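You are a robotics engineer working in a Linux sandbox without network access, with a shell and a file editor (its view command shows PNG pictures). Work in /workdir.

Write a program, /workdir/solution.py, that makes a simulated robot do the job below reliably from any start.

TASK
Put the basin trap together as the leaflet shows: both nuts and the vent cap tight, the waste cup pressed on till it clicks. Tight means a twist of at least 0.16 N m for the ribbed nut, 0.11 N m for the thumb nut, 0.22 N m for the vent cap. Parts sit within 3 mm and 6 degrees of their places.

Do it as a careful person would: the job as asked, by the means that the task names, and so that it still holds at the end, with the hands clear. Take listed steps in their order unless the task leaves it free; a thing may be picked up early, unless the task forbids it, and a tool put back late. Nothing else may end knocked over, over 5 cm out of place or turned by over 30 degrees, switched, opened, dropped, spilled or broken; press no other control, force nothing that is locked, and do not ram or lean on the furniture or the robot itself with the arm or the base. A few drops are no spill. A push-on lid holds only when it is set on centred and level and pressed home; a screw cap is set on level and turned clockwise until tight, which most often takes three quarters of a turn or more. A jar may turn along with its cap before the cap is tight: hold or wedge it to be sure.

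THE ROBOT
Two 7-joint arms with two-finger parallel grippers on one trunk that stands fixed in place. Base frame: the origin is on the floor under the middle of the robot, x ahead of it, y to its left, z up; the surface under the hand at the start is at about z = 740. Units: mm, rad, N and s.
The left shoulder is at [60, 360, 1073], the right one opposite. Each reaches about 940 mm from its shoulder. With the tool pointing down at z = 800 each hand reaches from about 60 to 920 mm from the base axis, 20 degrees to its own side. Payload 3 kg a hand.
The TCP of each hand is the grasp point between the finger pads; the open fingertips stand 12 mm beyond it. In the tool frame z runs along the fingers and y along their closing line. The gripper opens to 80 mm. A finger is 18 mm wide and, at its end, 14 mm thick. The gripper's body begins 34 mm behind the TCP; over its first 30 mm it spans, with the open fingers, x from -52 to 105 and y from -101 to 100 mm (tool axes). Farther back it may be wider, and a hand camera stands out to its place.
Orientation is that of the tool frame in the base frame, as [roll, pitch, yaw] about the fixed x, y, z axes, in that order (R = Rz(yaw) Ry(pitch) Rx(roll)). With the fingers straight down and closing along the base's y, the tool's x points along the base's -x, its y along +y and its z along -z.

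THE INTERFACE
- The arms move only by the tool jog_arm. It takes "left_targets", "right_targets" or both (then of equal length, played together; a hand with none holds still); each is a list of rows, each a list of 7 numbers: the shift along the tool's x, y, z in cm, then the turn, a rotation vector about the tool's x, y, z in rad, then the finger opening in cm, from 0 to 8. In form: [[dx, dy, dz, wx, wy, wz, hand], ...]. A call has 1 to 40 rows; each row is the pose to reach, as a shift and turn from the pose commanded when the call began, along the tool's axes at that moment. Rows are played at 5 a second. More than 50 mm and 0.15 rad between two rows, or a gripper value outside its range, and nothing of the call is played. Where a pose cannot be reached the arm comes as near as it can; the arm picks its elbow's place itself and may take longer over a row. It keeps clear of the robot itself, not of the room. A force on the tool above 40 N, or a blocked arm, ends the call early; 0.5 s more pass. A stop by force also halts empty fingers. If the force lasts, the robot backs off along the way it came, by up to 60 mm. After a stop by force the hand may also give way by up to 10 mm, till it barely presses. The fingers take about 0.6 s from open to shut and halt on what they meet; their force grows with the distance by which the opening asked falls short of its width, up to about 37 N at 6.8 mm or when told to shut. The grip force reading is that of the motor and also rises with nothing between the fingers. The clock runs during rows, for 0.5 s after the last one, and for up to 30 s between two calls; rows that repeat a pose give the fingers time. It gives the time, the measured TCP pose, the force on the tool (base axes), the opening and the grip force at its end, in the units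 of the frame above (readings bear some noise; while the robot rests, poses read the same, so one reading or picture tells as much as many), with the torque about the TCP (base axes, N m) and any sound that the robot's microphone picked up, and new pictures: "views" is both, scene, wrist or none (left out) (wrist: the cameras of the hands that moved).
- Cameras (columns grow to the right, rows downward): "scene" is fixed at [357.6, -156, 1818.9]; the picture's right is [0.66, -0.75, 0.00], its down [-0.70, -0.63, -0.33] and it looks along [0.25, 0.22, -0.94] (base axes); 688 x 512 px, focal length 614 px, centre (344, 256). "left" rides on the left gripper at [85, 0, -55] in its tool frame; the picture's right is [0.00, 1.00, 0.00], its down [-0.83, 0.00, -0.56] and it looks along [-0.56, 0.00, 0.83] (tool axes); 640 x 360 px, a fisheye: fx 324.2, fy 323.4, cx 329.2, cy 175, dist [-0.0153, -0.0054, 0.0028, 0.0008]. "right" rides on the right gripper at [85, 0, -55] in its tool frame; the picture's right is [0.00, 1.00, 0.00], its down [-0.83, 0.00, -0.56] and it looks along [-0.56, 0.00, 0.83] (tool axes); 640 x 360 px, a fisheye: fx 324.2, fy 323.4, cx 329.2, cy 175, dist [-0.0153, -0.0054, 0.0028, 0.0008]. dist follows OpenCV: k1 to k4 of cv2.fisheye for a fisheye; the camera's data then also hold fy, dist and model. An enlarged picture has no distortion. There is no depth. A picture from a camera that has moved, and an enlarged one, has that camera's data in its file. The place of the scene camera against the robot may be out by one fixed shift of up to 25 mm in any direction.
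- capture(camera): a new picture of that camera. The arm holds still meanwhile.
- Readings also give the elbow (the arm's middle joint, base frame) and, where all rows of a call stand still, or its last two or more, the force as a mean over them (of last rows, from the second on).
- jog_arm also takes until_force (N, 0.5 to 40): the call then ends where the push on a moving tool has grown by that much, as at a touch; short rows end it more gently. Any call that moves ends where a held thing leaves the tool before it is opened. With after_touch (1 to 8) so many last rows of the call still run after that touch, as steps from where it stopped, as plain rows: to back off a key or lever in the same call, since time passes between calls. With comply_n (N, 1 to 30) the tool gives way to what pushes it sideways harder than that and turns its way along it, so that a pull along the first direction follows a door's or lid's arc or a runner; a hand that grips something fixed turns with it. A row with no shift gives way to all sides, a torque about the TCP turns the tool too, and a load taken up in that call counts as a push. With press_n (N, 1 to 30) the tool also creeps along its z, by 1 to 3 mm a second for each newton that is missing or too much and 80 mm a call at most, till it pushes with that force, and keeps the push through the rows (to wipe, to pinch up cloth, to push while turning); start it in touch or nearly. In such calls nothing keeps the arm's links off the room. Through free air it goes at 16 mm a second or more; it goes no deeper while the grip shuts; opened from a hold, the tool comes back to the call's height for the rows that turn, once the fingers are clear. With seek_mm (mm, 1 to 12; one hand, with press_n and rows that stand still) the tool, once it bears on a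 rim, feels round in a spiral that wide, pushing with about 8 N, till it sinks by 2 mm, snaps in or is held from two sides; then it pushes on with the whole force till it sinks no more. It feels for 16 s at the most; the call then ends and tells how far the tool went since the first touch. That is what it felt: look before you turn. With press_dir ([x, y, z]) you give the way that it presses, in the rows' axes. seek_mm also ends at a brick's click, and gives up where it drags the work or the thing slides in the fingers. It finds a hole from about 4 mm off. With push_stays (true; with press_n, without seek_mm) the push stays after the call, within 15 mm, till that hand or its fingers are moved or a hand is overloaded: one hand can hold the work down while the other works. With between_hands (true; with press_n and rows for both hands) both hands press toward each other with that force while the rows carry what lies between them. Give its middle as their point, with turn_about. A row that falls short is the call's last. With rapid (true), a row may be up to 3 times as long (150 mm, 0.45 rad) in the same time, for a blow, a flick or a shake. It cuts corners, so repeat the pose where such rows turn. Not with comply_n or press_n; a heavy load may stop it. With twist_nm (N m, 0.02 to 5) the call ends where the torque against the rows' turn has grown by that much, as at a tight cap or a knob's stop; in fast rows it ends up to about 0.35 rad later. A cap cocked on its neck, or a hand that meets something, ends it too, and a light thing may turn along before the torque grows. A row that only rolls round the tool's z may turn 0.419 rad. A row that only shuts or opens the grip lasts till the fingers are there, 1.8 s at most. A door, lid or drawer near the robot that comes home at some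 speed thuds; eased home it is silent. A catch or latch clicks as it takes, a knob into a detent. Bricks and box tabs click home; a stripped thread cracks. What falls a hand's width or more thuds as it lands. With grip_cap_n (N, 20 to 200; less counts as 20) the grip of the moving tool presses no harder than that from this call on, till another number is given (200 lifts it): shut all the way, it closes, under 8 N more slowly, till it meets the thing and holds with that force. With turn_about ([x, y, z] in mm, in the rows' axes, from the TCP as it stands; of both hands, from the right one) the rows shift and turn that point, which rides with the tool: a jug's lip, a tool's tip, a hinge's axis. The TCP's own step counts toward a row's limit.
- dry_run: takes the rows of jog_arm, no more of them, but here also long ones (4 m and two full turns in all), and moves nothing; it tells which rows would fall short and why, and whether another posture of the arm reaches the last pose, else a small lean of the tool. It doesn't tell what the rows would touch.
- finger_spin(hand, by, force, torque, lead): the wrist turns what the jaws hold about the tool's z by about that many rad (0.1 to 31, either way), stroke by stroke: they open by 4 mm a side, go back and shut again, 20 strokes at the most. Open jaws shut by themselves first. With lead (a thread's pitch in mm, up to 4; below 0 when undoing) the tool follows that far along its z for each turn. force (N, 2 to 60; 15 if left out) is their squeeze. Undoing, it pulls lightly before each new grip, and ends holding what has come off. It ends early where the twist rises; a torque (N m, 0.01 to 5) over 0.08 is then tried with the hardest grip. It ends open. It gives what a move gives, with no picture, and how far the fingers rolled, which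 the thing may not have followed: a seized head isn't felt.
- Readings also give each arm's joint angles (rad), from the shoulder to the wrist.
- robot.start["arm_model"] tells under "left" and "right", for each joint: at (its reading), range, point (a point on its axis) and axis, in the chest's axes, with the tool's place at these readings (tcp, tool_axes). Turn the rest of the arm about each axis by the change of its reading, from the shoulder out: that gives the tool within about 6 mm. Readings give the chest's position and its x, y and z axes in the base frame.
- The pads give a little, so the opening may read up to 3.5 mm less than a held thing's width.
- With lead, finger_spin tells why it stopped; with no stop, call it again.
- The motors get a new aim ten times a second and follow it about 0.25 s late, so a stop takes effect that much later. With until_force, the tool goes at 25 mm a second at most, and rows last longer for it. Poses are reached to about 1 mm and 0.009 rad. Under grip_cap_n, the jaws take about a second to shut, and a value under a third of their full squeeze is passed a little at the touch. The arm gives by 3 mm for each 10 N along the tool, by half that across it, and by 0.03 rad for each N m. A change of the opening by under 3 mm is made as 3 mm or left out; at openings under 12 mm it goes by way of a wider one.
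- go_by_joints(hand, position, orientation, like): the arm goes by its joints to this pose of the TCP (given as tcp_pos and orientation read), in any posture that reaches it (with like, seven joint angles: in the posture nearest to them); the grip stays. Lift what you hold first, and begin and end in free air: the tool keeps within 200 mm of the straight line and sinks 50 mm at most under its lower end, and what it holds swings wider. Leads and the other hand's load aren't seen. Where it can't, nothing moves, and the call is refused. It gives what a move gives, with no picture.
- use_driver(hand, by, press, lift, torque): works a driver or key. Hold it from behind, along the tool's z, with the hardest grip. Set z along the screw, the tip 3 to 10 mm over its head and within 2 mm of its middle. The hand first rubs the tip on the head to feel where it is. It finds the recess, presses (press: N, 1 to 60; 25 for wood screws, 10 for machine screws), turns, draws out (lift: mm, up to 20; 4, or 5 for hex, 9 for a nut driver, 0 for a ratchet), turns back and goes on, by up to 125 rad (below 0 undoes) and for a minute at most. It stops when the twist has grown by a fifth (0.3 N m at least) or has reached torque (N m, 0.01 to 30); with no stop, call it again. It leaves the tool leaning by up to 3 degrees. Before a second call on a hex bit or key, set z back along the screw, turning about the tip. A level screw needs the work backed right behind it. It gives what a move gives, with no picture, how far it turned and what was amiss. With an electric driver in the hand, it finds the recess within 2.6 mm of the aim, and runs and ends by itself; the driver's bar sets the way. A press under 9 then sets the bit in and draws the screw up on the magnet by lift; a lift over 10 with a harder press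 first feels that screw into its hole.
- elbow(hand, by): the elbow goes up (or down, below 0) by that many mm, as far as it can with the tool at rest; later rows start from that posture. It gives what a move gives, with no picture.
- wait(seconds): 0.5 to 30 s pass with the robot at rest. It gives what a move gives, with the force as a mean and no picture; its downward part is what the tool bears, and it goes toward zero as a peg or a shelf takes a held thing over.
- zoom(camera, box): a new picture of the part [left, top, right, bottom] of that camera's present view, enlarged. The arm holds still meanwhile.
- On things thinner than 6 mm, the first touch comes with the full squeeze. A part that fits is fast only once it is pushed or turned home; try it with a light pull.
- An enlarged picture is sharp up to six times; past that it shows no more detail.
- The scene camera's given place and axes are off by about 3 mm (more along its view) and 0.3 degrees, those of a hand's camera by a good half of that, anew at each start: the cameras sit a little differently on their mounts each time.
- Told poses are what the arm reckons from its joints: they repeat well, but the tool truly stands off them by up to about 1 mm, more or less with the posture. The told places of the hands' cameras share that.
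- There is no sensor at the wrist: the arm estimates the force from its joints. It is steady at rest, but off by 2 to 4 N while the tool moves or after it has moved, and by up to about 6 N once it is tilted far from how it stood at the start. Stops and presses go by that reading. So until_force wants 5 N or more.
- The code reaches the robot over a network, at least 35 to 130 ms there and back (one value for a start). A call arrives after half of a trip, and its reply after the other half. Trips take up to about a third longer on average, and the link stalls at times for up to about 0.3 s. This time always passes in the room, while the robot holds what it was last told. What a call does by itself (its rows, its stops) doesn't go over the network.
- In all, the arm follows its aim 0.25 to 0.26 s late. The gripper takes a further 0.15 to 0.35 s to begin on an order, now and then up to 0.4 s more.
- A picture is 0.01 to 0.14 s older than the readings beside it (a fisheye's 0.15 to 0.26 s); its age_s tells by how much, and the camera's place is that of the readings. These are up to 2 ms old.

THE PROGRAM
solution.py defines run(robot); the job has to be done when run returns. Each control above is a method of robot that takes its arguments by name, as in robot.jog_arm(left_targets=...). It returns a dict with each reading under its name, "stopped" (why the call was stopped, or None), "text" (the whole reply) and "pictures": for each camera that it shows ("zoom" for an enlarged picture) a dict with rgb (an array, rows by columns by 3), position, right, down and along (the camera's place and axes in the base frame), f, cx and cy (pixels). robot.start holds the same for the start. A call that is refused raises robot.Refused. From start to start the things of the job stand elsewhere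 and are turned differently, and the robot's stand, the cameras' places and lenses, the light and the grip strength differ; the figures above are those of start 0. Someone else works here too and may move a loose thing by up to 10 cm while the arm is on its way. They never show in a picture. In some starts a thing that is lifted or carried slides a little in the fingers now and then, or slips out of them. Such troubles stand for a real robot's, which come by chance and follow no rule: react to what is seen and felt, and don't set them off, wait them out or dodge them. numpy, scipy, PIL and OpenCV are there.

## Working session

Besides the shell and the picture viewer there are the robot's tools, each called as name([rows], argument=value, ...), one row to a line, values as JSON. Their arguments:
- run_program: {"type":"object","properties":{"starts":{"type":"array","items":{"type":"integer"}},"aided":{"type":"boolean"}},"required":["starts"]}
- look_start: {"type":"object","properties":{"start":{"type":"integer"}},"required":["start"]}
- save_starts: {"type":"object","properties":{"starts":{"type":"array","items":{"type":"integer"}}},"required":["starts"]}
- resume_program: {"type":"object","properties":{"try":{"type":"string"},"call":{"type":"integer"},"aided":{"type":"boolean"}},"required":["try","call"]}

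Start 0 reads:
time_s: 0.0
left_tcp_pos: [526.7, 336.4, 1059.6]
left_orientation: [-3.141, 0.0, 3.141]
left_ft_force: [0.0, 0.0, 0.0]
left_ft_torque: [0.0, 0.0, 0.0]
left_width: 80.2
left_grip_force: 0.1
left_joint angles: [0.021, -0.225, 0.03, 2.353, 0.007, 1.014, 0.045]
left_elbow: [70.0, 356.9, 1399.1]
right_tcp_pos: [571.8, -167.0, 1048.6]
right_orientation: [3.142, 0.0, 3.141]
right_ft_force: [0.0, 0.0, 0.0]
right_ft_torque: [0.0, 0.0, 0.0]
right_width: 80.2
right_grip_force: 0.1
right_joint angles: [0.284, 0.021, 0.077, 2.105, -0.002, 1.018, 0.361]
right_elbow: [143.0, -329.0, 1387.1]
chest position: [0.2, 0.1, 1073.0]
chest axes: [[1.0, 0.0004, 0.0], [-0.0004, 1.0, 0.0], [0.0, 0.0, 1.0]]
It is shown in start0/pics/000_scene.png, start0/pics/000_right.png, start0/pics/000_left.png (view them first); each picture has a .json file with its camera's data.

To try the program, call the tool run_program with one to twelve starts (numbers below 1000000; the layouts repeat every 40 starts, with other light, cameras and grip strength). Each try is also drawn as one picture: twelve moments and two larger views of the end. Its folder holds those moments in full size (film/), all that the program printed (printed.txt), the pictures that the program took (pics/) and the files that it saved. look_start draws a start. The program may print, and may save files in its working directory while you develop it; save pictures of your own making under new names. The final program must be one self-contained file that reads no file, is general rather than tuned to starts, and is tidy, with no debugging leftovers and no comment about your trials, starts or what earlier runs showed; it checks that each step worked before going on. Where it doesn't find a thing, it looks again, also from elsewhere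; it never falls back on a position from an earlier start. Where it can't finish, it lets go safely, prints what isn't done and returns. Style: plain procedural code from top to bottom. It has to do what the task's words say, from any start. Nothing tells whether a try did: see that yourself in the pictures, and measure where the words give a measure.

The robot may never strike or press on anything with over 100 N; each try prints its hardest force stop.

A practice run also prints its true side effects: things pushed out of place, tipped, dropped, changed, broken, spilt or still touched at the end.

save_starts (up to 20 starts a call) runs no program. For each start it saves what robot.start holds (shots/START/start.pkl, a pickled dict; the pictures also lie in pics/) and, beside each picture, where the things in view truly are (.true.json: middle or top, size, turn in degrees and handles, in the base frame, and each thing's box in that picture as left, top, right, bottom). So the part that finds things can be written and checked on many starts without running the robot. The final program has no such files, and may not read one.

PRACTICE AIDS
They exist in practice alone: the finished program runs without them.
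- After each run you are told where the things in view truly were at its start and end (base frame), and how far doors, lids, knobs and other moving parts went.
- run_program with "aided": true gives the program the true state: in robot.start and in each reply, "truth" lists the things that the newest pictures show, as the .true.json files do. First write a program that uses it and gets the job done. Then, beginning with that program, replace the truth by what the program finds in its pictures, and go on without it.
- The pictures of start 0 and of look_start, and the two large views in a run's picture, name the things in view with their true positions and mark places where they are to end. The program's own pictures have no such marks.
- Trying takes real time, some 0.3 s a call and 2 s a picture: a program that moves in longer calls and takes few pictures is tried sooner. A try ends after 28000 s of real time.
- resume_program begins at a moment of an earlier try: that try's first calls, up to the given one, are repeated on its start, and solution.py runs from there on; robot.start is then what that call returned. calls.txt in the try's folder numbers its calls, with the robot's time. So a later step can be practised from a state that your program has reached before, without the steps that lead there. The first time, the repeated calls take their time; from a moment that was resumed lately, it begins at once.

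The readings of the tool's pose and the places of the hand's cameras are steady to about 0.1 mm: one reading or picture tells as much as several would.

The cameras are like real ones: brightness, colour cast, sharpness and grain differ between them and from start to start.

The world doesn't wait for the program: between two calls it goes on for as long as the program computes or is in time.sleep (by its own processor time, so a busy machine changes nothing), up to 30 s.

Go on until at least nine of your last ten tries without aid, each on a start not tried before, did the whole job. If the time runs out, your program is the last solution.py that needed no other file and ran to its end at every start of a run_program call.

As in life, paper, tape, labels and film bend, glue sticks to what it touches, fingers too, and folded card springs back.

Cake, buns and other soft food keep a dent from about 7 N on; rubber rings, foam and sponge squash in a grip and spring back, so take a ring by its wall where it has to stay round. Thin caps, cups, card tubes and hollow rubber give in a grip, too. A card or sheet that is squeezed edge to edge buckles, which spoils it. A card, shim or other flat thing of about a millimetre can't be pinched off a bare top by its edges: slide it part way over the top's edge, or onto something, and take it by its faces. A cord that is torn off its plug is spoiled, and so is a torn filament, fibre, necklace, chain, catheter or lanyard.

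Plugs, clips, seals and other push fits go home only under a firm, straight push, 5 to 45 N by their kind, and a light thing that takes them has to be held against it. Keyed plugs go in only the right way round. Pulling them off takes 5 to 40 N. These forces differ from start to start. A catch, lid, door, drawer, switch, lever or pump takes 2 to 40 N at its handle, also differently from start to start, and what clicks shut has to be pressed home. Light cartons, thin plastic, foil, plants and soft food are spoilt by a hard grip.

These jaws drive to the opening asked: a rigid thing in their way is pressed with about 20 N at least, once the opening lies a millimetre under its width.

```bash
cd /workdir; ls -laR . | head -50; cat start0/pics/*.json; nproc; free -g; python3 -c "import cv2, scipy, numpy; print(cv2.__version__, scipy.__version__, numpy.__version__)"
```

```text
.:
total 16
drwxr-xr-x  4 agent agent 4096 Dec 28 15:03 .
drwxr-xr-x 22 root  root  4096 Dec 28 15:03 ..
drwxr-xr-x  2 agent agent 4096 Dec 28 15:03 pics
drwxr-xr-x  3 agent agent 4096 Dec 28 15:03 start0

./pics:
total 8
drwxr-xr-x 2 agent agent 4096 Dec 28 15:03 .
drwxr-xr-x 4 agent agent 4096 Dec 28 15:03 ..

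./start0:
total 12
drwxr-xr-x 3 agent agent 4096 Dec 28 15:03 .
drwxr-xr-x 4 agent agent 4096 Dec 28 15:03 ..
drwxr-xr-x 2 agent agent 4096 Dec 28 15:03 pics

./start0/pics:
total 1180
drwxr-xr-x 2 agent agent   4096 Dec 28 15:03 .
drwxr-xr-x 3 agent agent   4096 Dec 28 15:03 ..
-rw-r--r-- 1 agent agent    268 Jan  1  1970 000_left.json
-rw-r--r-- 1 agent agent 328882 Jan  1  1970 000_left.png
-rw-r--r-- 1 agent agent    272 Jan  1  1970 000_right.json
-rw-r--r-- 1 agent agent 345633 Jan  1  1970 000_right.png
-rw-r--r-- 1 agent agent    196 Jan  1  1970 000_scene.json
-rw-r--r-- 1 agent agent 506672 Jan  1  1970 000_scene.png
{"position": [441.5, 335.6, 1114.2], "right": [-0.0015, 1.0, 0.0001], "down": [0.827, 0.0012, 0.5623], "along": [0.5623, 0.0009, -0.827], "f": 324.2, "cx": 329.2, "cy": 175.0, "fy": 323.4, "dist": [-0.0153, -0.0054, 0.0028, 0.0008], "model": "fisheye", "age_s": 0.237}{"position": [486.8, -166.9, 1103.9], "right": [-0.0008, 1.0, -0.0001], "down": [0.8267, 0.0007, 0.5626], "along": [0.5626, 0.0004, -0.8267], "f": 324.2, "cx": 329.2, "cy": 175.0, "fy": 323.4, "dist": [-0.0153, -0.0054, 0.0028, 0.0008], "model": "fisheye", "age_s": 0.233}{"position": [357.6, -156.0, 1818.9], "right": [0.6649, -0.747, 0.0], "down": [-0.7046, -0.6272, -0.3318], "along": [0.2478, 0.2206, -0.9433], "f": 613.7, "cx": 344.0, "cy": 256.0, "age_s": 0.105}2
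               total        used        free      shared  buff/cache   available
Mem:               3           0           3           0           0           3
Swap:              0           0           0
4.12.0 1.16.1 2.3.5
```

View /workdir/start0/pics/000_scene.png

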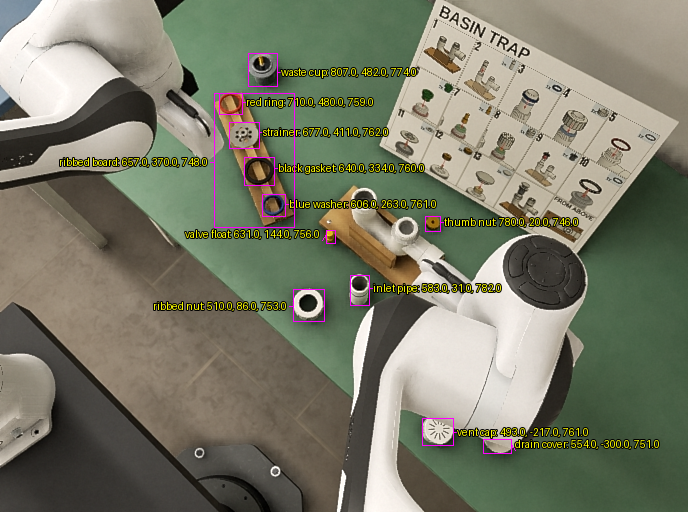

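View /workdir/start0/pics/000_right.png

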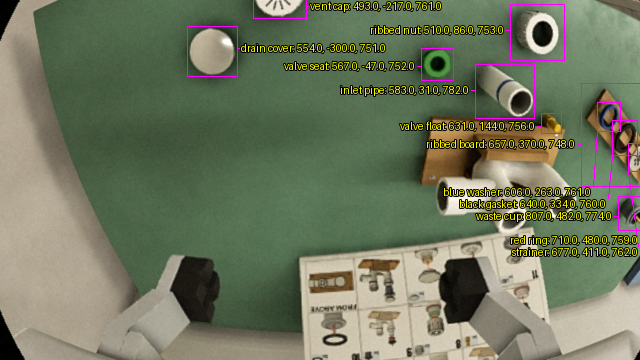

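View /workdir/start0/pics/000_left.png

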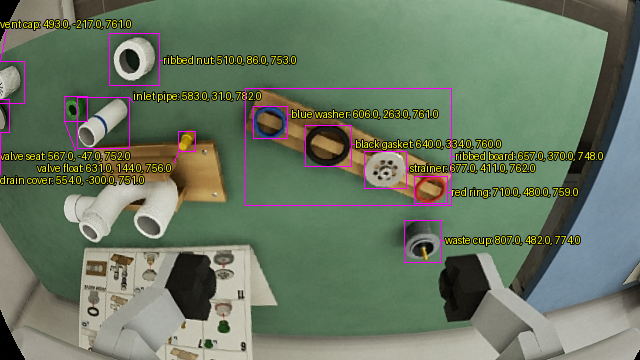

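```bash
cd /workdir; cat > solution.py <<'EOF'
import json, numpy as np
from PIL import Image
def run(robot):
    s = robot.start
    print(s.keys())
    for k,v in s.items():
        if k not in('pictures',): print(k, v)
    boxes = [[375,0,685,250],[410,10,520,95],[490,50,600,135],[560,90,670,175],[385,65,495,150],[460,100,570,185],[530,150,640,235],[380,110,490,195],[450,150,560,235]]
    for i,b in enumerate(boxes):
        r = robot.zoom(camera='scene', box=b)
        if i==0: print(r.keys(), r['text'], {k:(v if k!='rgb' else v.shape) for k,v in r['pictures']['zoom'].items()})
EOF
```

```text
(no output)
```

run_program(starts=[0], aided=true)

```text
start 0: the program ran to its end; ended at 1 s after 9 calls; force stops 0; side effects: none; picture: runs/001_start0/film.png
truly, at the start (base frame, mm): inlet pipe middle [583.0, 31.0, 782.0], turned -175.0 degrees; blue washer middle [606.0, 263.0, 761.0], turned -116.0 degrees; red ring middle [710.0, 480.0, 759.0], turned -116.0 degrees; valve seat middle [567.0, -47.0, 752.0], turned -84.0 degrees; valve float middle [631.0, 144.0, 756.0], turned -103.0 degrees; black gasket middle [640.0, 334.0, 760.0], turned -116.0 degrees; strainer middle [677.0, 411.0, 762.0], turned -116.0 degrees; drain cover middle [554.0, -300.0, 751.0], turned 44.0 degrees; ribbed nut middle [510.0, 86.0, 753.0], turned -22.0 degrees; vent cap middle [493.0, -217.0, 761.0], turned -15.0 degrees; waste cup middle [807.0, 482.0, 774.0], turned 58.0 degrees; thumb nut middle [780.0, 20.0, 746.0], turned 127.0 degrees; ribbed board middle [657.0, 370.0, 748.0], turned -116.0 degrees
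truly, at the end (base frame, mm): inlet pipe middle [583.0, 31.0, 782.0], turned -175.0 degrees; blue washer middle [606.0, 263.0, 761.0], turned -116.0 degrees; red ring middle [710.0, 480.0, 759.0], turned -116.0 degrees; valve seat middle [567.0, -47.0, 752.0], turned -84.0 degrees; valve float middle [631.0, 144.0, 756.0], turned -103.0 degrees; black gasket middle [640.0, 334.0, 760.0], turned -116.0 degrees; strainer middle [677.0, 411.0, 762.0], turned -116.0 degrees; drain cover middle [554.0, -300.0, 751.0], turned 44.0 degrees; ribbed nut middle [510.0, 86.0, 753.0], turned -22.0 degrees; vent cap middle [493.0, -217.0, 761.0], turned -15.0 degrees; waste cup middle [807.0, 482.0, 774.0], turned 58.0 degrees; thumb nut middle [780.0, 20.0, 746.0], turned 127.0 degrees; ribbed board middle [657.0, 370.0, 748.0], turned -116.0 degrees
e': 'vent cap', 'centre': [493.0, -217.0, 761.0], 'size': [46.0, 46.0, 41.0], 'yaw': -15.0, 'tilt': 0, 'foot_top_z': [740.0, 781.0]}, {'name': 'waste cup', 'centre': [807.0, 482.0, 774.0], 'size': [57.0, 57.0, 68.0], 'yaw': 58.0, 'tilt': 0, 'foot_top_z': [740.0, 808.0]}, {'name': 'thumb nut', 'centre': [780.0, 20.0, 746.0], 'size': [25.0, 25.0, 12.0], 'yaw': 127.0, 'tilt': 0, 'foot_top_z': [740.0, 752.0]}, {'name': 'ribbed board', 'centre': [657.0, 370.0, 748.0], 'size': [290.0, 60.0, 17.0], 'yaw': -116.0, 'tilt': 0, 'foot_top_z': [740.0, 757.0]}]
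arm_model {'left': {'at': [0.02094, -0.22497, 0.02897, 2.35218, 0.00733, 1.01456, 0.0459], 'range': [[-2.86234, 2.86234], [-1.72788, 1.72788], [-2.86234, 2.86234], [0.10472, 3.03687], [-2.86234, 2.86234], [-0.57596, 3.12414], [-3.64774, 2.07694]], 'point': [[60.0, 360.0, 0.0], [60.0, 360.0, 0.0], [-10.5, 361.5, 308.0], [69.9, 357.4, 326.4], [439.1, 340.0, 193.6], [439.1, 340.0, 193.6], [526.9, 336.1, 86.6]], 'axis': [[0.0, 0.0, -1.0], [0.021, 0.9998, 0.0], [0.223, -0.0047, -0.9748], [0.0493, 0.9988, 0.0065], [-0.8482, 0.0384, 0.5283], [0.0454, 0.999, 0.0003], [0.0003, -0.0003, 1.0]], 'slides': [False, False, False, False, False, False, False], 'tcp': [526.9, 336.1, -13.4], 'tool_axes': [[-1.0, -0.0004, 0.0003], [-0.0004, 1.0, 0.0003], [-0.0003, 0.0003, -1.0]]}, 'right': {'at': [0.28449, 0.02007, 0.0761, 2.10452, -0.00175, 1.01683, 0.36128], 'range': [[-2.86234, 2.86234], [-1.72788, 1.72788], [-2.86234, 2.86234], [0.10472, 3.03687], [-2.86234, 2.86234], [-0.57596, 3.12414], [-3.64774, 2.07694]], 'point': [[60.0, -360.0, 0.0], [60.0, -360.0, 0.0], [66.1, -358.2, 315.9], [143.3, -329.1, 314.3], [489.4, -198.4, 182.5], [489.4, -198.4, 182.5], [571.7, -167.3, 75.5]], 'axis': [[0.0, 0.0, 1.0], [-0.2806, 0.9598, 0.0], [0.0193, 0.0056, 0.9998], [-0.3528, 0.9357, 0.0015], [0.7956, 0.3008, -0.5259], [-0.3537, 0.9354, 0.0], [0.0002, 0.0001, -1.0]], 'slides': [False, False, False, False, False, False, False], 'tcp': [571.7, -167.2, -24.5], 'tool_axes': [[-1.0, -0.0002, -0.0002], [-0.0002, 1.0, 0.0001], [0.0002, 0.0001, -1.0]]}}
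dict_keys(['stopped', 'text', '2.05 times; it has an f, cx and cy of its own', 'truth', 'pictures']) 2.05 times; it has an f, cx and cy of its own {'position': array([ 357.6, -156. , 1818.9]), 'right': array([ 0.6649, -0.747 ,  0.    ]), 'down': array([-0.7046, -0.6272, -0.3318]), 'along': array([ 0.2478,  0.2206, -0.9433]), 'f': 1256.9, 'cx': -16.5, 'cy': 524.3, 'age_s': 0.105, 'rgb': (512, 688, 3)}
```

save_starts(starts=[0,1,2,3,4,5,6,7,8,9,10,11,12,13,14,15,16,17,18,19])

```text
shots/0: start.pkl, pics/000_scene.true.json, pics/000_right.true.json, pics/000_left.true.json
shots/1: start.pkl, pics/000_scene.true.json, pics/000_right.true.json, pics/000_left.true.json
shots/2: start.pkl, pics/000_scene.true.json, pics/000_right.true.json, pics/000_left.true.json
shots/3: start.pkl, pics/000_scene.true.json, pics/000_right.true.json, pics/000_left.true.json
shots/4: start.pkl, pics/000_scene.true.json, pics/000_right.true.json, pics/000_left.true.json
shots/5: start.pkl, pics/000_scene.true.json, pics/000_right.true.json, pics/000_left.true.json
shots/6: start.pkl, pics/000_scene.true.json, pics/000_right.true.json, pics/000_left.true.json
shots/7: start.pkl, pics/000_scene.true.json, pics/000_right.true.json, pics/000_left.true.json
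shots/8: start.pkl, pics/000_scene.true.json, pics/000_right.true.json, pics/000_left.true.json
shots/9: start.pkl, pics/000_scene.true.json, pics/000_right.true.json, pics/000_left.true.json
shots/10: start.pkl, pics/000_scene.true.json, pics/000_right.true.json, pics/000_left.true.json
shots/11: start.pkl, pics/000_scene.true.json, pics/000_right.true.json, pics/000_left.true.json
shots/12: start.pkl, pics/000_scene.true.json, pics/000_right.true.json, pics/000_left.true.json
shots/13: start.pkl, pics/000_scene.true.json, pics/000_right.true.json, pics/000_left.true.json
shots/14: start.pkl, pics/000_scene.true.json, pics/000_right.true.json, pics/000_left.true.json
shots/15: start.pkl, pics/000_scene.true.json, pics/000_right.true.json, pics/000_left.true.json
shots/16: start.pkl, pics/000_scene.true.json, pics/000_right.true.json, pics/000_left.true.json
shots/17: start.pkl, pics/000_scene.true.json, pics/000_right.true.json, pics/000_left.true.json
shots/18: start.pkl, pics/000_scene.true.json, pics/000_right.true.json, pics/000_left.true.json
shots/19: start.pkl, pics/000_scene.true.json, pics/000_right.true.json, pics/000_left.true.json
```

```bash
cd /workdir; ls -R runs/001_start0 shots/0; cat runs/001_start0/printed.txt | head -c 9000; cat shots/0/pics/000_scene.true.json; cat runs/001_start0/calls.txt
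```

```text
runs/001_start0:
calls.txt
film
film.png
pics
printed.txt
solution.py

runs/001_start0/film:
00_0s.png
01_0s.png
02_0s.png
03_0s.png
04_0s.png
05_0s.png
06_1s.png
07_1s.png
08_1s.png
09_1s.png
10_1s.png
11_1s.png

runs/001_start0/pics:
000_left.json
000_left.png
000_right.json
000_right.png
000_scene.json
000_scene.png
001_zoom.json
001_zoom.png
002_zoom.json
002_zoom.png
003_zoom.json
003_zoom.png
004_zoom.json
004_zoom.png
005_zoom.json
005_zoom.png
006_zoom.json
006_zoom.png
007_zoom.json
007_zoom.png
008_zoom.json
008_zoom.png
009_zoom.json
009_zoom.png

shots/0:
pics
start.pkl

shots/0/pics:
000_left.json
000_left.png
000_left.true.json
000_right.json
000_right.png
000_right.true.json
000_scene.json
000_scene.png
000_scene.true.json
dict_keys(['stopped', 'text', 'time_s', 'left_tcp_pos', 'left_orientation', 'left_ft_force', 'left_ft_torque', 'left_width', 'left_grip_force', 'left_joint angles', 'left_elbow', 'right_tcp_pos', 'right_orientation', 'right_ft_force', 'right_ft_torque', 'right_width', 'right_grip_force', 'right_joint angles', 'right_elbow', 'chest position', 'chest axes', 'truth', 'pictures', 'arm_model'])
stopped None
text time_s: 0.0
left_tcp_pos: [526.7, 336.4, 1059.6]
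left_orientation: [-3.141, 0.0, 3.141]
left_ft_force: [0.0, 0.0, 0.0]
left_ft_torque: [0.0, 0.0, 0.0]
left_width: 80.2
left_grip_force: 0.1
left_joint angles: [0.021, -0.225, 0.03, 2.353, 0.007, 1.014, 0.045]
left_elbow: [70.0, 356.9, 1399.1]
right_tcp_pos: [571.8, -167.0, 1048.6]
right_orientation: [3.142, 0.0, 3.141]
right_ft_force: [0.0, 0.0, 0.0]
right_ft_torque: [0.0, 0.0, 0.0]
right_width: 80.2
right_grip_force: 0.1
right_joint angles: [0.284, 0.021, 0.077, 2.105, -0.002, 1.018, 0.361]
right_elbow: [143.0, -329.0, 1387.1]
chest position: [0.2, 0.1, 1073.0]
chest axes: [[1.0, 0.0004, 0.0], [-0.0004, 1.0, 0.0], [0.0, 0.0, 1.0]]
time_s 0.0
left_tcp_pos [526.7, 336.4, 1059.6]
left_orientation [-3.141, 0.0, 3.141]
left_ft_force [0.0, 0.0, 0.0]
left_ft_torque [0.0, 0.0, 0.0]
left_width 80.2
left_grip_force 0.1
left_joint angles [0.021, -0.225, 0.03, 2.353, 0.007, 1.014, 0.045]
left_elbow [70.0, 356.9, 1399.1]
right_tcp_pos [571.8, -167.0, 1048.6]
right_orientation [3.142, 0.0, 3.141]
right_ft_force [0.0, 0.0, 0.0]
right_ft_torque [0.0, 0.0, 0.0]
right_width 80.2
right_grip_force 0.1
right_joint angles [0.284, 0.021, 0.077, 2.105, -0.002, 1.018, 0.361]
right_elbow [143.0, -329.0, 1387.1]
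chest position [0.2, 0.1, 1073.0]
chest axes [[1.0, 0.0004, 0.0], [-0.0004, 1.0, 0.0], [0.0, 0.0, 1.0]]
truth [{'name': 'inlet pipe', 'centre': [583.0, 31.0, 782.0], 'size': [32.0, 32.0, 85.0], 'yaw': -175.0, 'tilt': 0, 'foot_top_z': [740.0, 825.0]}, {'name': 'blue washer', 'centre': [606.0, 263.0, 761.0], 'size': [41.0, 41.0, 8.0], 'yaw': -116.0, 'tilt': 0, 'foot_top_z': [757.0, 765.0]}, {'name': 'red ring', 'centre': [710.0, 480.0, 759.0], 'size': [47.0, 47.0, 5.0], 'yaw': -116.0, 'tilt': 0, 'foot_top_z': [757.0, 762.0]}, {'name': 'valve seat', 'centre': [567.0, -47.0, 752.0], 'size': [32.0, 32.0, 23.0], 'yaw': -84.0, 'tilt': 0, 'foot_top_z': [740.0, 763.0]}, {'name': 'valve float', 'centre': [631.0, 144.0, 756.0], 'size': [16.0, 16.0, 33.0], 'yaw': -103.0, 'tilt': 0, 'foot_top_z': [740.0, 773.0]}, {'name': 'black gasket', 'centre': [640.0, 334.0, 760.0], 'size': [57.0, 57.0, 6.0], 'yaw': -116.0, 'tilt': 0, 'foot_top_z': [757.0, 763.0]}, {'name': 'strainer', 'centre': [677.0, 411.0, 762.0], 'size': [57.0, 57.0, 11.0], 'yaw': -116.0, 'tilt': 0, 'foot_top_z': [757.0, 768.0]}, {'name': 'drain cover', 'centre': [554.0, -300.0, 751.0], 'size': [54.0, 54.0, 21.0], 'yaw': 44.0, 'tilt': 0, 'foot_top_z': [740.0, 761.0]}, {'name': 'ribbed nut', 'centre': [510.0, 86.0, 753.0], 'size': [52.0, 52.0, 25.0], 'yaw': -22.0, 'tilt': 0, 'foot_top_z': [740.0, 765.0]}, {'name': 'vent cap', 'centre': [493.0, -217.0, 761.0], 'size': [46.0, 46.0, 41.0], 'yaw': -15.0, 'tilt': 0, 'foot_top_z': [740.0, 781.0]}, {'name': 'waste cup', 'centre': [807.0, 482.0, 774.0], 'size': [57.0, 57.0, 68.0], 'yaw': 58.0, 'tilt': 0, 'foot_top_z': [740.0, 808.0]}, {'name': 'thumb nut', 'centre': [780.0, 20.0, 746.0], 'size': [25.0, 25.0, 12.0], 'yaw': 127.0, 'tilt': 0, 'foot_top_z': [740.0, 752.0]}, {'name': 'ribbed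 board', 'centre': [657.0, 370.0, 748.0], 'size': [290.0, 60.0, 17.0], 'yaw': -116.0, 'tilt': 0, 'foot_top_z': [740.0, 757.0]}]
arm_model {'left': {'at': [0.02094, -0.22497, 0.02897, 2.35218, 0.00733, 1.01456, 0.0459], 'range': [[-2.86234, 2.86234], [-1.72788, 1.72788], [-2.86234, 2.86234], [0.10472, 3.03687], [-2.86234, 2.86234], [-0.57596, 3.12414], [-3.64774, 2.07694]], 'point': [[60.0, 360.0, 0.0], [60.0, 360.0, 0.0], [-10.5, 361.5, 308.0], [69.9, 357.4, 326.4], [439.1, 340.0, 193.6], [439.1, 340.0, 193.6], [526.9, 336.1, 86.6]], 'axis': [[0.0, 0.0, -1.0], [0.021, 0.9998, 0.0], [0.223, -0.0047, -0.9748], [0.0493, 0.9988, 0.0065], [-0.8482, 0.0384, 0.5283], [0.0454, 0.999, 0.0003], [0.0003, -0.0003, 1.0]], 'slides': [False, False, False, False, False, False, False], 'tcp': [526.9, 336.1, -13.4], 'tool_axes': [[-1.0, -0.0004, 0.0003], [-0.0004, 1.0, 0.0003], [-0.0003, 0.0003, -1.0]]}, 'right': {'at': [0.28449, 0.02007, 0.0761, 2.10452, -0.00175, 1.01683, 0.36128], 'range': [[-2.86234, 2.86234], [-1.72788, 1.72788], [-2.86234, 2.86234], [0.10472, 3.03687], [-2.86234, 2.86234], [-0.57596, 3.12414], [-3.64774, 2.07694]], 'point': [[60.0, -360.0, 0.0], [60.0, -360.0, 0.0], [66.1, -358.2, 315.9], [143.3, -329.1, 314.3], [489.4, -198.4, 182.5], [489.4, -198.4, 182.5], [571.7, -167.3, 75.5]], 'axis': [[0.0, 0.0, 1.0], [-0.2806, 0.9598, 0.0], [0.0193, 0.0056, 0.9998], [-0.3528, 0.9357, 0.0015], [0.7956, 0.3008, -0.5259], [-0.3537, 0.9354, 0.0], [0.0002, 0.0001, -1.0]], 'slides': [False, False, False, False, False, False, False], 'tcp': [571.7, -167.2, -24.5], 'tool_axes': [[-1.0, -0.0002, -0.0002], [-0.0002, 1.0, 0.0001], [0.0002, 0.0001, -1.0]]}}
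dict_keys(['stopped', 'text', '2.05 times; it has an f, cx and cy of its own', 'truth', 'pictures']) 2.05 times; it has an f, cx and cy of its own {'position': array([ 357.6, -156. , 1818.9]), 'right': array([ 0.6649, -0.747 ,  0.    ]), 'down': array([-0.7046, -0.6272, -0.3318]), 'along': array([ 0.2478,  0.2206, -0.9433]), 'f': 1256.9, 'cx': -16.5, 'cy': 524.3, 'age_s': 0.105, 'rgb': (512, 688, 3)}
{"time_s": 0.0, "things": [{"name": "inlet pipe", "centre": [583.0, 31.0, 782.0], "size": [32.0, 32.0, 85.0], "yaw": -175.0, "tilt": 0, "foot_top_z": [740.0, 825.0], "box": [350, 275, 369, 305]}, {"name": "blue washer", "centre": [606.0, 263.0, 761.0], "size": [41.0, 41.0, 8.0], "yaw": -116.0, "tilt": 0, "foot_top_z": [757.0, 765.0], "box": [262, 194, 285, 216]}, {"name": "red ring", "centre": [710.0, 480.0, 759.0], "size": [47.0, 47.0, 5.0], "yaw": -116.0, "tilt": 0, "foot_top_z": [757.0, 762.0], "box": [219, 93, 242, 114]}, {"name": "valve seat", "centre": [567.0, -47.0, 752.0], "size": [32.0, 32.0, 23.0], "yaw": -84.0, "tilt": 0, "foot_top_z": [740.0, 763.0]}, {"name": "valve float", "centre": [631.0, 144.0, 756.0], "size": [16.0, 16.0, 33.0], "yaw": -103.0, "tilt": 0, "foot_top_z": [740.0, 773.0], "box": [326, 230, 335, 243]}, {"name": "black gasket", "centre": [640.0, 334.0, 760.0], "size": [57.0, 57.0, 6.0], "yaw": -116.0, "tilt": 0, "foot_top_z": [757.0, 763.0], "box": [244, 157, 274, 185]}, {"name": "strainer", "centre": [677.0, 411.0, 762.0], "size": [57.0, 57.0, 11.0], "yaw": -116.0, "tilt": 0, "foot_top_z": [757.0, 768.0], "box": [229, 122, 259, 148]}, {"name": "drain cover", "centre": [554.0, -300.0, 751.0], "size": [54.0, 54.0, 21.0], "yaw": 44.0, "tilt": 0, "foot_top_z": [740.0, 761.0], "box": [483, 439, 511, 453]}, {"name": "ribbed nut", "centre": [510.0, 86.0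, 753.0], "size": [52.0, 52.0, 25.0], "yaw": -22.0, "tilt": 0, "foot_top_z": [740.0, 765.0], "box": [293, 289, 324, 321]}, {"name": "vent cap", "centre": [493.0, -217.0, 761.0], "size": [46.0, 46.0, 41.0], "yaw": -15.0, "tilt": 0, "foot_top_z": [740.0, 781.0], "box": [422, 418, 453, 445]}, {"name": "waste cup", "centre": [807.0, 482.0, 774.0], "size": [57.0, 57.0, 68.0], "yaw": 58.0, "tilt": 0, "foot_top_z": [740.0, 808.0], "box": [248, 53, 277, 86]}, {"name": "thumb nut", "centre": [780.0, 20.0, 746.0], "size": [25.0, 25.0, 12.0], "yaw": 127.0, "tilt": 0, "foot_top_z": [740.0, 752.0], "box": [425, 216, 440, 231]}, {"name": "ribbed board", "centre": [657.0, 370.0, 748.0], "size": [290.0, 60.0, 17.0], "yaw": -116.0, "tilt": 0, "foot_top_z": [740.0, 757.0], "box": [214, 93, 294, 227]}]}1 0.1 s zoom
2 0.2 s zoom
3 0.3 s zoom
4 0.4 s zoom
5 0.5 s zoom
6 0.6 s zoom
7 0.7 s zoom
8 0.8 s zoom
9 0.9 s zoom
```

View /workdir/runs/001_start0/pics/001_zoom.png

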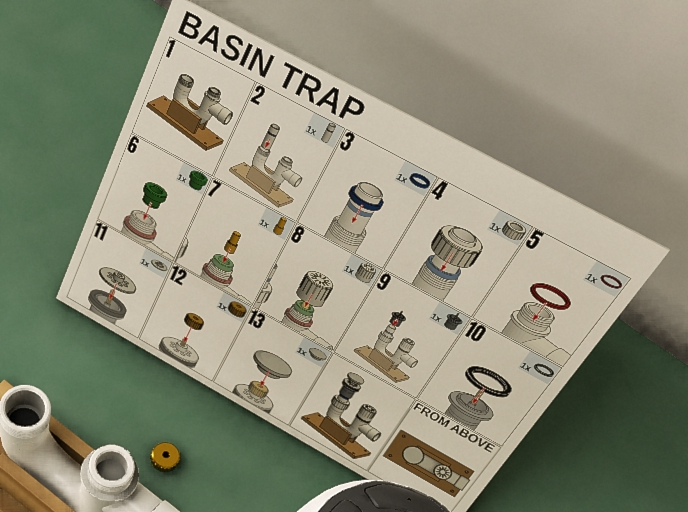

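View /workdir/runs/001_start0/pics/002_zoom.png

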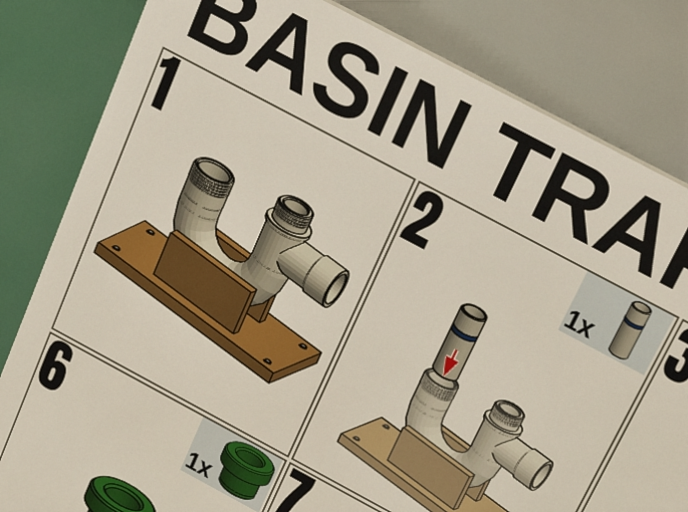

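View /workdir/runs/001_start0/pics/003_zoom.png

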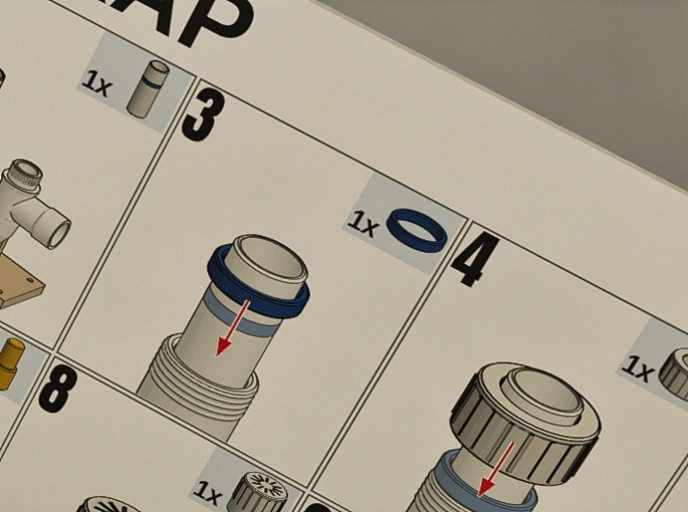

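View /workdir/runs/001_start0/pics/004_zoom.png

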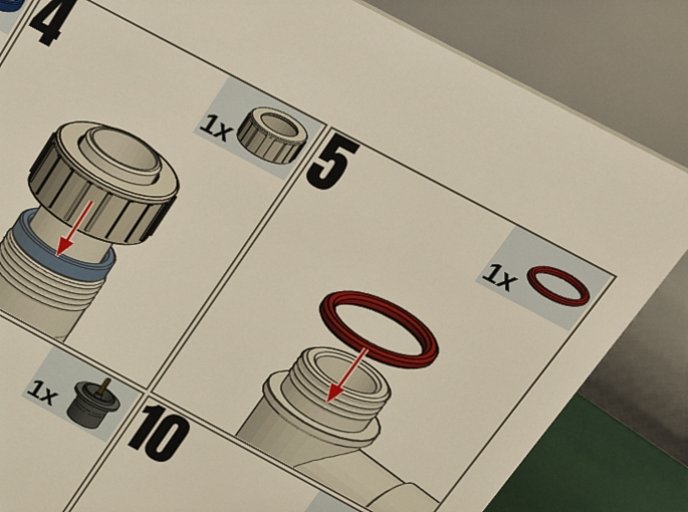

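View /workdir/runs/001_start0/pics/005_zoom.png

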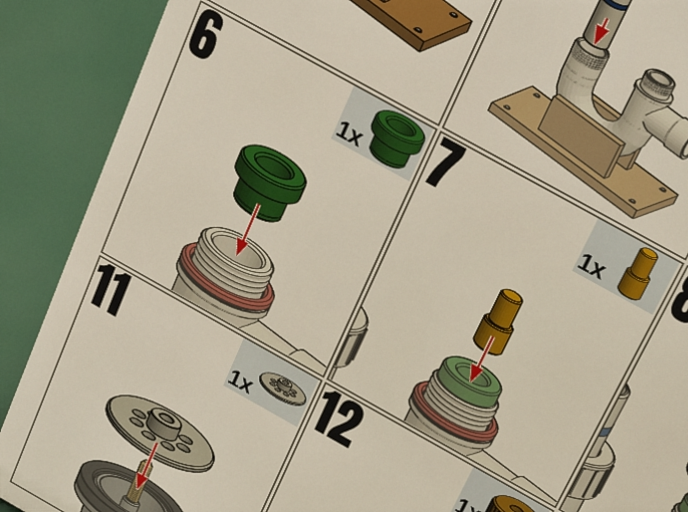

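View /workdir/runs/001_start0/pics/006_zoom.png

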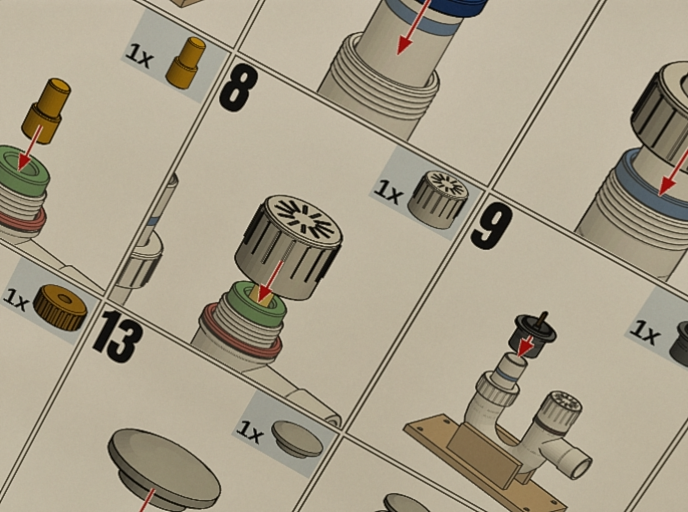

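View /workdir/runs/001_start0/pics/007_zoom.png

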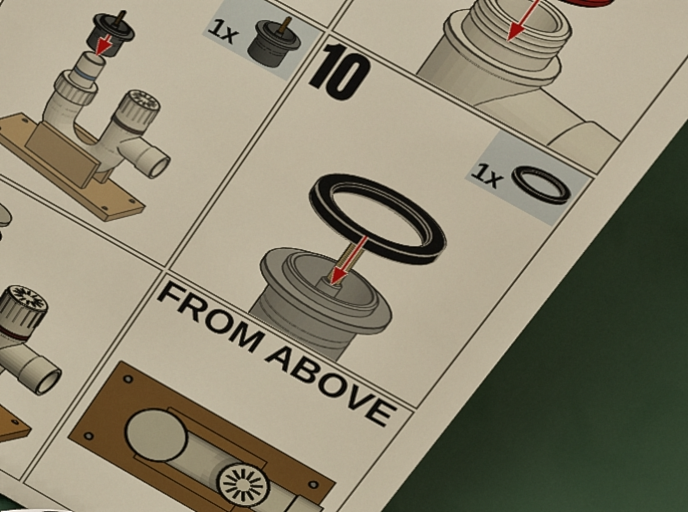

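View /workdir/runs/001_start0/pics/008_zoom.png

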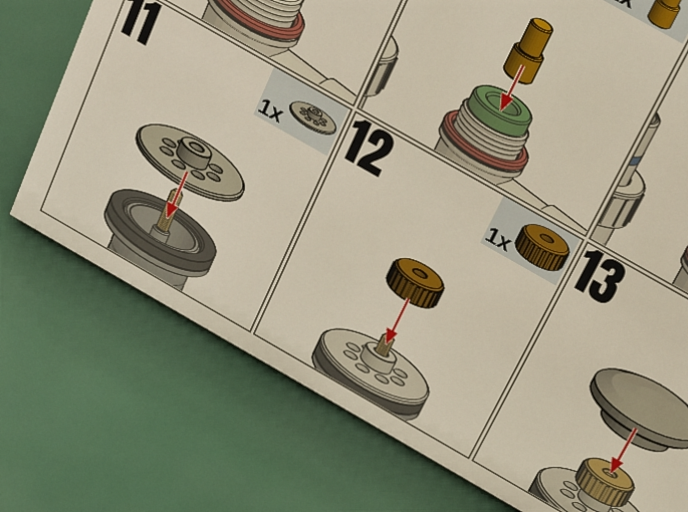

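View /workdir/runs/001_start0/pics/009_zoom.png

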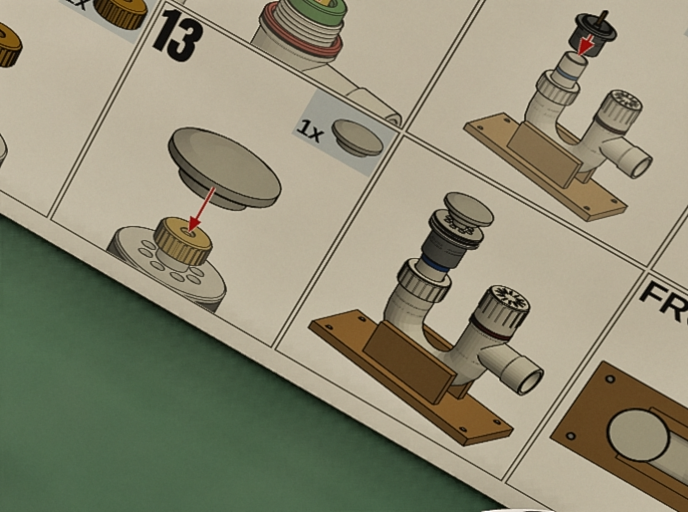

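```bash
cd /workdir; mkdir -p dev; cat > dev/sheet.py <<'EOF'
import sys, numpy as np
from PIL import Image
def sheet(files, out, cols, scale=1.0):
    ims=[Image.open(f).convert('RGB') for f in files]
    w=max(i.width for i in ims); h=max(i.height for i in ims)
    w=int(w*scale); h=int(h*scale)
    rows=(len(ims)+cols-1)//cols
    S=Image.new('RGB',(w*cols,h*rows))
    for k,i in enumerate(ims):
        S.paste(i.resize((int(i.width*scale),int(i.height*scale)),Image.LANCZOS),((k%cols)*w,(k//cols)*h))
    S.save(out)
if __name__=='__main__':
    sheet(sys.argv[4:], sys.argv[1], int(sys.argv[2]), float(sys.argv[3]))
EOF
python3 dev/sheet.py pics/s1.png 3 1.0 shots/{1,2,3,4,5,6}/pics/000_scene.png
python3 dev/sheet.py pics/s2.png 3 1.0 shots/{7,8,9,10,11,12}/pics/000_scene.png
python3 - <<'EOF'
import pickle, numpy as np
D={}
for s in range(20):
    st=pickle.load(open(f'shots/{s}/start.pkl','rb'))
    import json
    T={}
    for c in ('scene','left','right'):
        for t in json.load(open(f'shots/{s}/pics/000_{c}.true.json'))['things']: T[t['name']]=t
    p=st['pictures']['scene']
    print(s, len(T), st['left_tcp_pos'], st['right_tcp_pos'], p['position'], p['along'], p['f'], st['chest position'])
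    for n,t in T.items(): D.setdefault(n,[]).append(t)
for n,L in D.items():
    c=np.array([t['centre'] for t in L]); sz=np.array([t['size'] for t in L])
    print(n,len(L),c.min(0),c.max(0),'size',sz.min(0),sz.max(0),'tilt',set(t['tilt'] for t in L), 'foot', set(t['foot_top_z'][0] for t in L))
EOF
```

```text
0 13 [526.7, 336.4, 1059.6] [571.8, -167.0, 1048.6] [ 357.6 -156.  1818.9] [ 0.2478  0.2206 -0.9433] 613.7 [0.2, 0.1, 1073.0]
1 14 [545.9, 283.6, 1117.7] [545.6, -162.8, 1077.8] [ 161.3 -609.1 1637.8] [ 0.4396  0.4782 -0.7603] 578.2 [-0.2, -0.0, 1073.1]
2 13 [484.4, 229.0, 1152.8] [509.4, -184.9, 1075.7] [  78.4  733.5 1449.5] [ 0.3832 -0.6934 -0.6102] 583.9 [0.1, 0.1, 1073.0]
3 13 [543.3, 194.0, 1116.2] [466.4, -220.3, 1120.3] [ -15.8 -616.2 1551.4] [ 0.5268  0.3931 -0.7536] 703.4 [-0.1, -0.2, 1073.0]
4 13 [556.9, 298.7, 1049.6] [508.9, -191.8, 1125.1] [ 477.1  179.9 1866.3] [ 0.2023 -0.1869 -0.9613] 703.4 [0.0, -0.1, 1072.9]
5 13 [461.4, 418.5, 1129.1] [408.1, -43.9, 1051.2] [ 262.   -72.2 1855.4] [ 0.2198  0.1747 -0.9598] 506.9 [-0.0, -0.1, 1073.0]
6 13 [636.0, 284.5, 1100.2] [600.3, -196.9, 1135.5] [  33.1 1158.9 1439.3] [ 0.4186 -0.808  -0.4147] 703.4 [0.0, 0.1, 1073.0]
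7 12 [334.0, 36.1, 1129.2] [438.8, -307.0, 1105.8] [ 320.5  148.6 1772.7] [ 0.1736 -0.2332 -0.9568] 457.2 [0.1, 0.0, 1072.7]
8 12 [498.0, 185.8, 1140.4] [607.1, -238.9, 1084.4] [ 395.4  207.2 1878.9] [ 0.1904 -0.1174 -0.9747] 506.8 [-0.0, -0.1, 1072.9]
9 14 [667.8, 190.8, 1050.2] [568.5, -314.0, 1070.7] [ 292.9 -169.4 1860.6] [ 0.1612  0.1487 -0.9757] 687.9 [0.1, 0.2, 1073.0]
10 14 [554.9, 221.0, 1050.7] [517.5, -301.1, 1117.0] [ -41.1 -665.8 1454.3] [ 0.5841  0.5602 -0.5874] 703.4 [0.1, 0.0, 1072.9]
11 14 [468.5, 322.4, 1073.7] [501.7, -122.2, 1067.4] [ 238.   943.8 1190. ] [ 0.3626 -0.8459 -0.391 ] 646.2 [0.0, 0.1, 1073.0]
12 14 [576.5, 141.5, 1090.4] [595.1, -245.5, 1083.3] [ 169.5  119.2 1836.5] [ 0.3782 -0.1618 -0.9115] 594.0 [-0.0, -0.1, 1073.1]
13 13 [599.8, 288.9, 1058.7] [568.8, -214.4, 1123.5] [ 337.2 -691.3 1485. ] [ 0.3004  0.65   -0.698 ] 536.8 [0.1, 0.1, 1072.8]
14 13 [611.5, 308.6, 1056.8] [489.0, -249.5, 1060.8] [ 404.1 -153.3 1728.6] [ 0.2085  0.228  -0.9511] 672.6 [-0.2, -0.0, 1072.9]
15 12 [466.5, 401.5, 1076.0] [503.0, -123.2, 1076.2] [ 484.5   19.5 1859.9] [ 0.1122  0.1252 -0.9858] 558.5 [0.2, 0.0, 1072.9]
16 14 [583.0, 336.7, 1095.4] [639.5, -120.9, 1085.5] [ 193.2    6.4 1851.4] [ 0.2546  0.0608 -0.9651] 543.0 [0.1, -0.0, 1072.7]
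17 13 [521.6, 251.3, 1124.8] [495.8, -175.1, 1136.4] [-592.7 1193.3 1649.6] [ 0.6388 -0.6344 -0.4352] 703.4 [0.0, 0.1, 1073.0]
18 13 [533.5, 258.1, 1051.3] [590.3, -205.2, 1056.0] [ 379.5  148.9 2160.6] [ 0.2869 -0.0667 -0.9556] 703.4 [0.0, -0.1, 1073.2]
19 12 [475.5, 376.3, 1143.1] [408.7, -36.1, 1083.2] [ 354.6  863.4 1516.1] [ 0.1627 -0.6902 -0.7051] 555.9 [0.0, -0.1, 1072.9]
inlet pipe 20 [359. -25. 782.] [783. 467. 782.] size [32. 32. 85.] [32. 32. 85.] tilt {0} foot {740.0}
blue washer 20 [548. -51. 761.] [812. 320. 761.] size [41. 41.  8.] [41. 41.  8.] tilt {0} foot {757.0}
red ring 20 [534. 184. 759.] [841. 560. 759.] size [47. 47.  5.] [47. 47.  5.] tilt {0} foot {757.0}
valve seat 20 [ 360. -485.  752.] [826. 134. 752.] size [32. 32. 23.] [32. 32. 23.] tilt {0} foot {740.0}
valve float 20 [ 402. -539.  756.] [836. 144. 756.] size [16. 16. 33.] [16. 16. 33.] tilt {0} foot {740.0}
black gasket 20 [561.  25. 760.] [809. 398. 760.] size [57. 57.  6.] [57. 57.  6.] tilt {0} foot {757.0}
strainer 20 [550. 109. 762.] [820. 483. 762.] size [57. 57. 11.] [57. 57. 11.] tilt {0} foot {757.0}
drain cover 20 [ 366. -471.  751.] [779. -15. 751.] size [54. 54. 21.] [54. 54. 21.] tilt {0} foot {740.0}
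ribbed nut 20 [431. -75. 753.] [817. 575. 753.] size [52. 52. 25.] [52. 52. 25.] tilt {0} foot {740.0}
vent cap 20 [ 408. -404.  761.] [792. 126. 761.] size [46. 46. 41.] [46. 46. 41.] tilt {0} foot {740.0}
waste cup 20 [383.  59. 774.] [937. 650. 774.] size [57. 57. 68.] [57. 57. 68.] tilt {0} foot {740.0}
thumb nut 20 [ 362. -482.  746.] [780. 282. 746.] size [25. 25. 12.] [25. 25. 12.] tilt {0} foot {740.0}
ribbed board 16 [559. 197. 748.] [814. 409. 748.] size [290.  60.  17.] [290.  60.  17.] tilt {0} foot {740.0}
leaflet 6 [ 778. -193.  873.] [928.  51. 873.] size [420. 193. 265.] [420. 193. 265.] tilt {0} foot {740.0}
```

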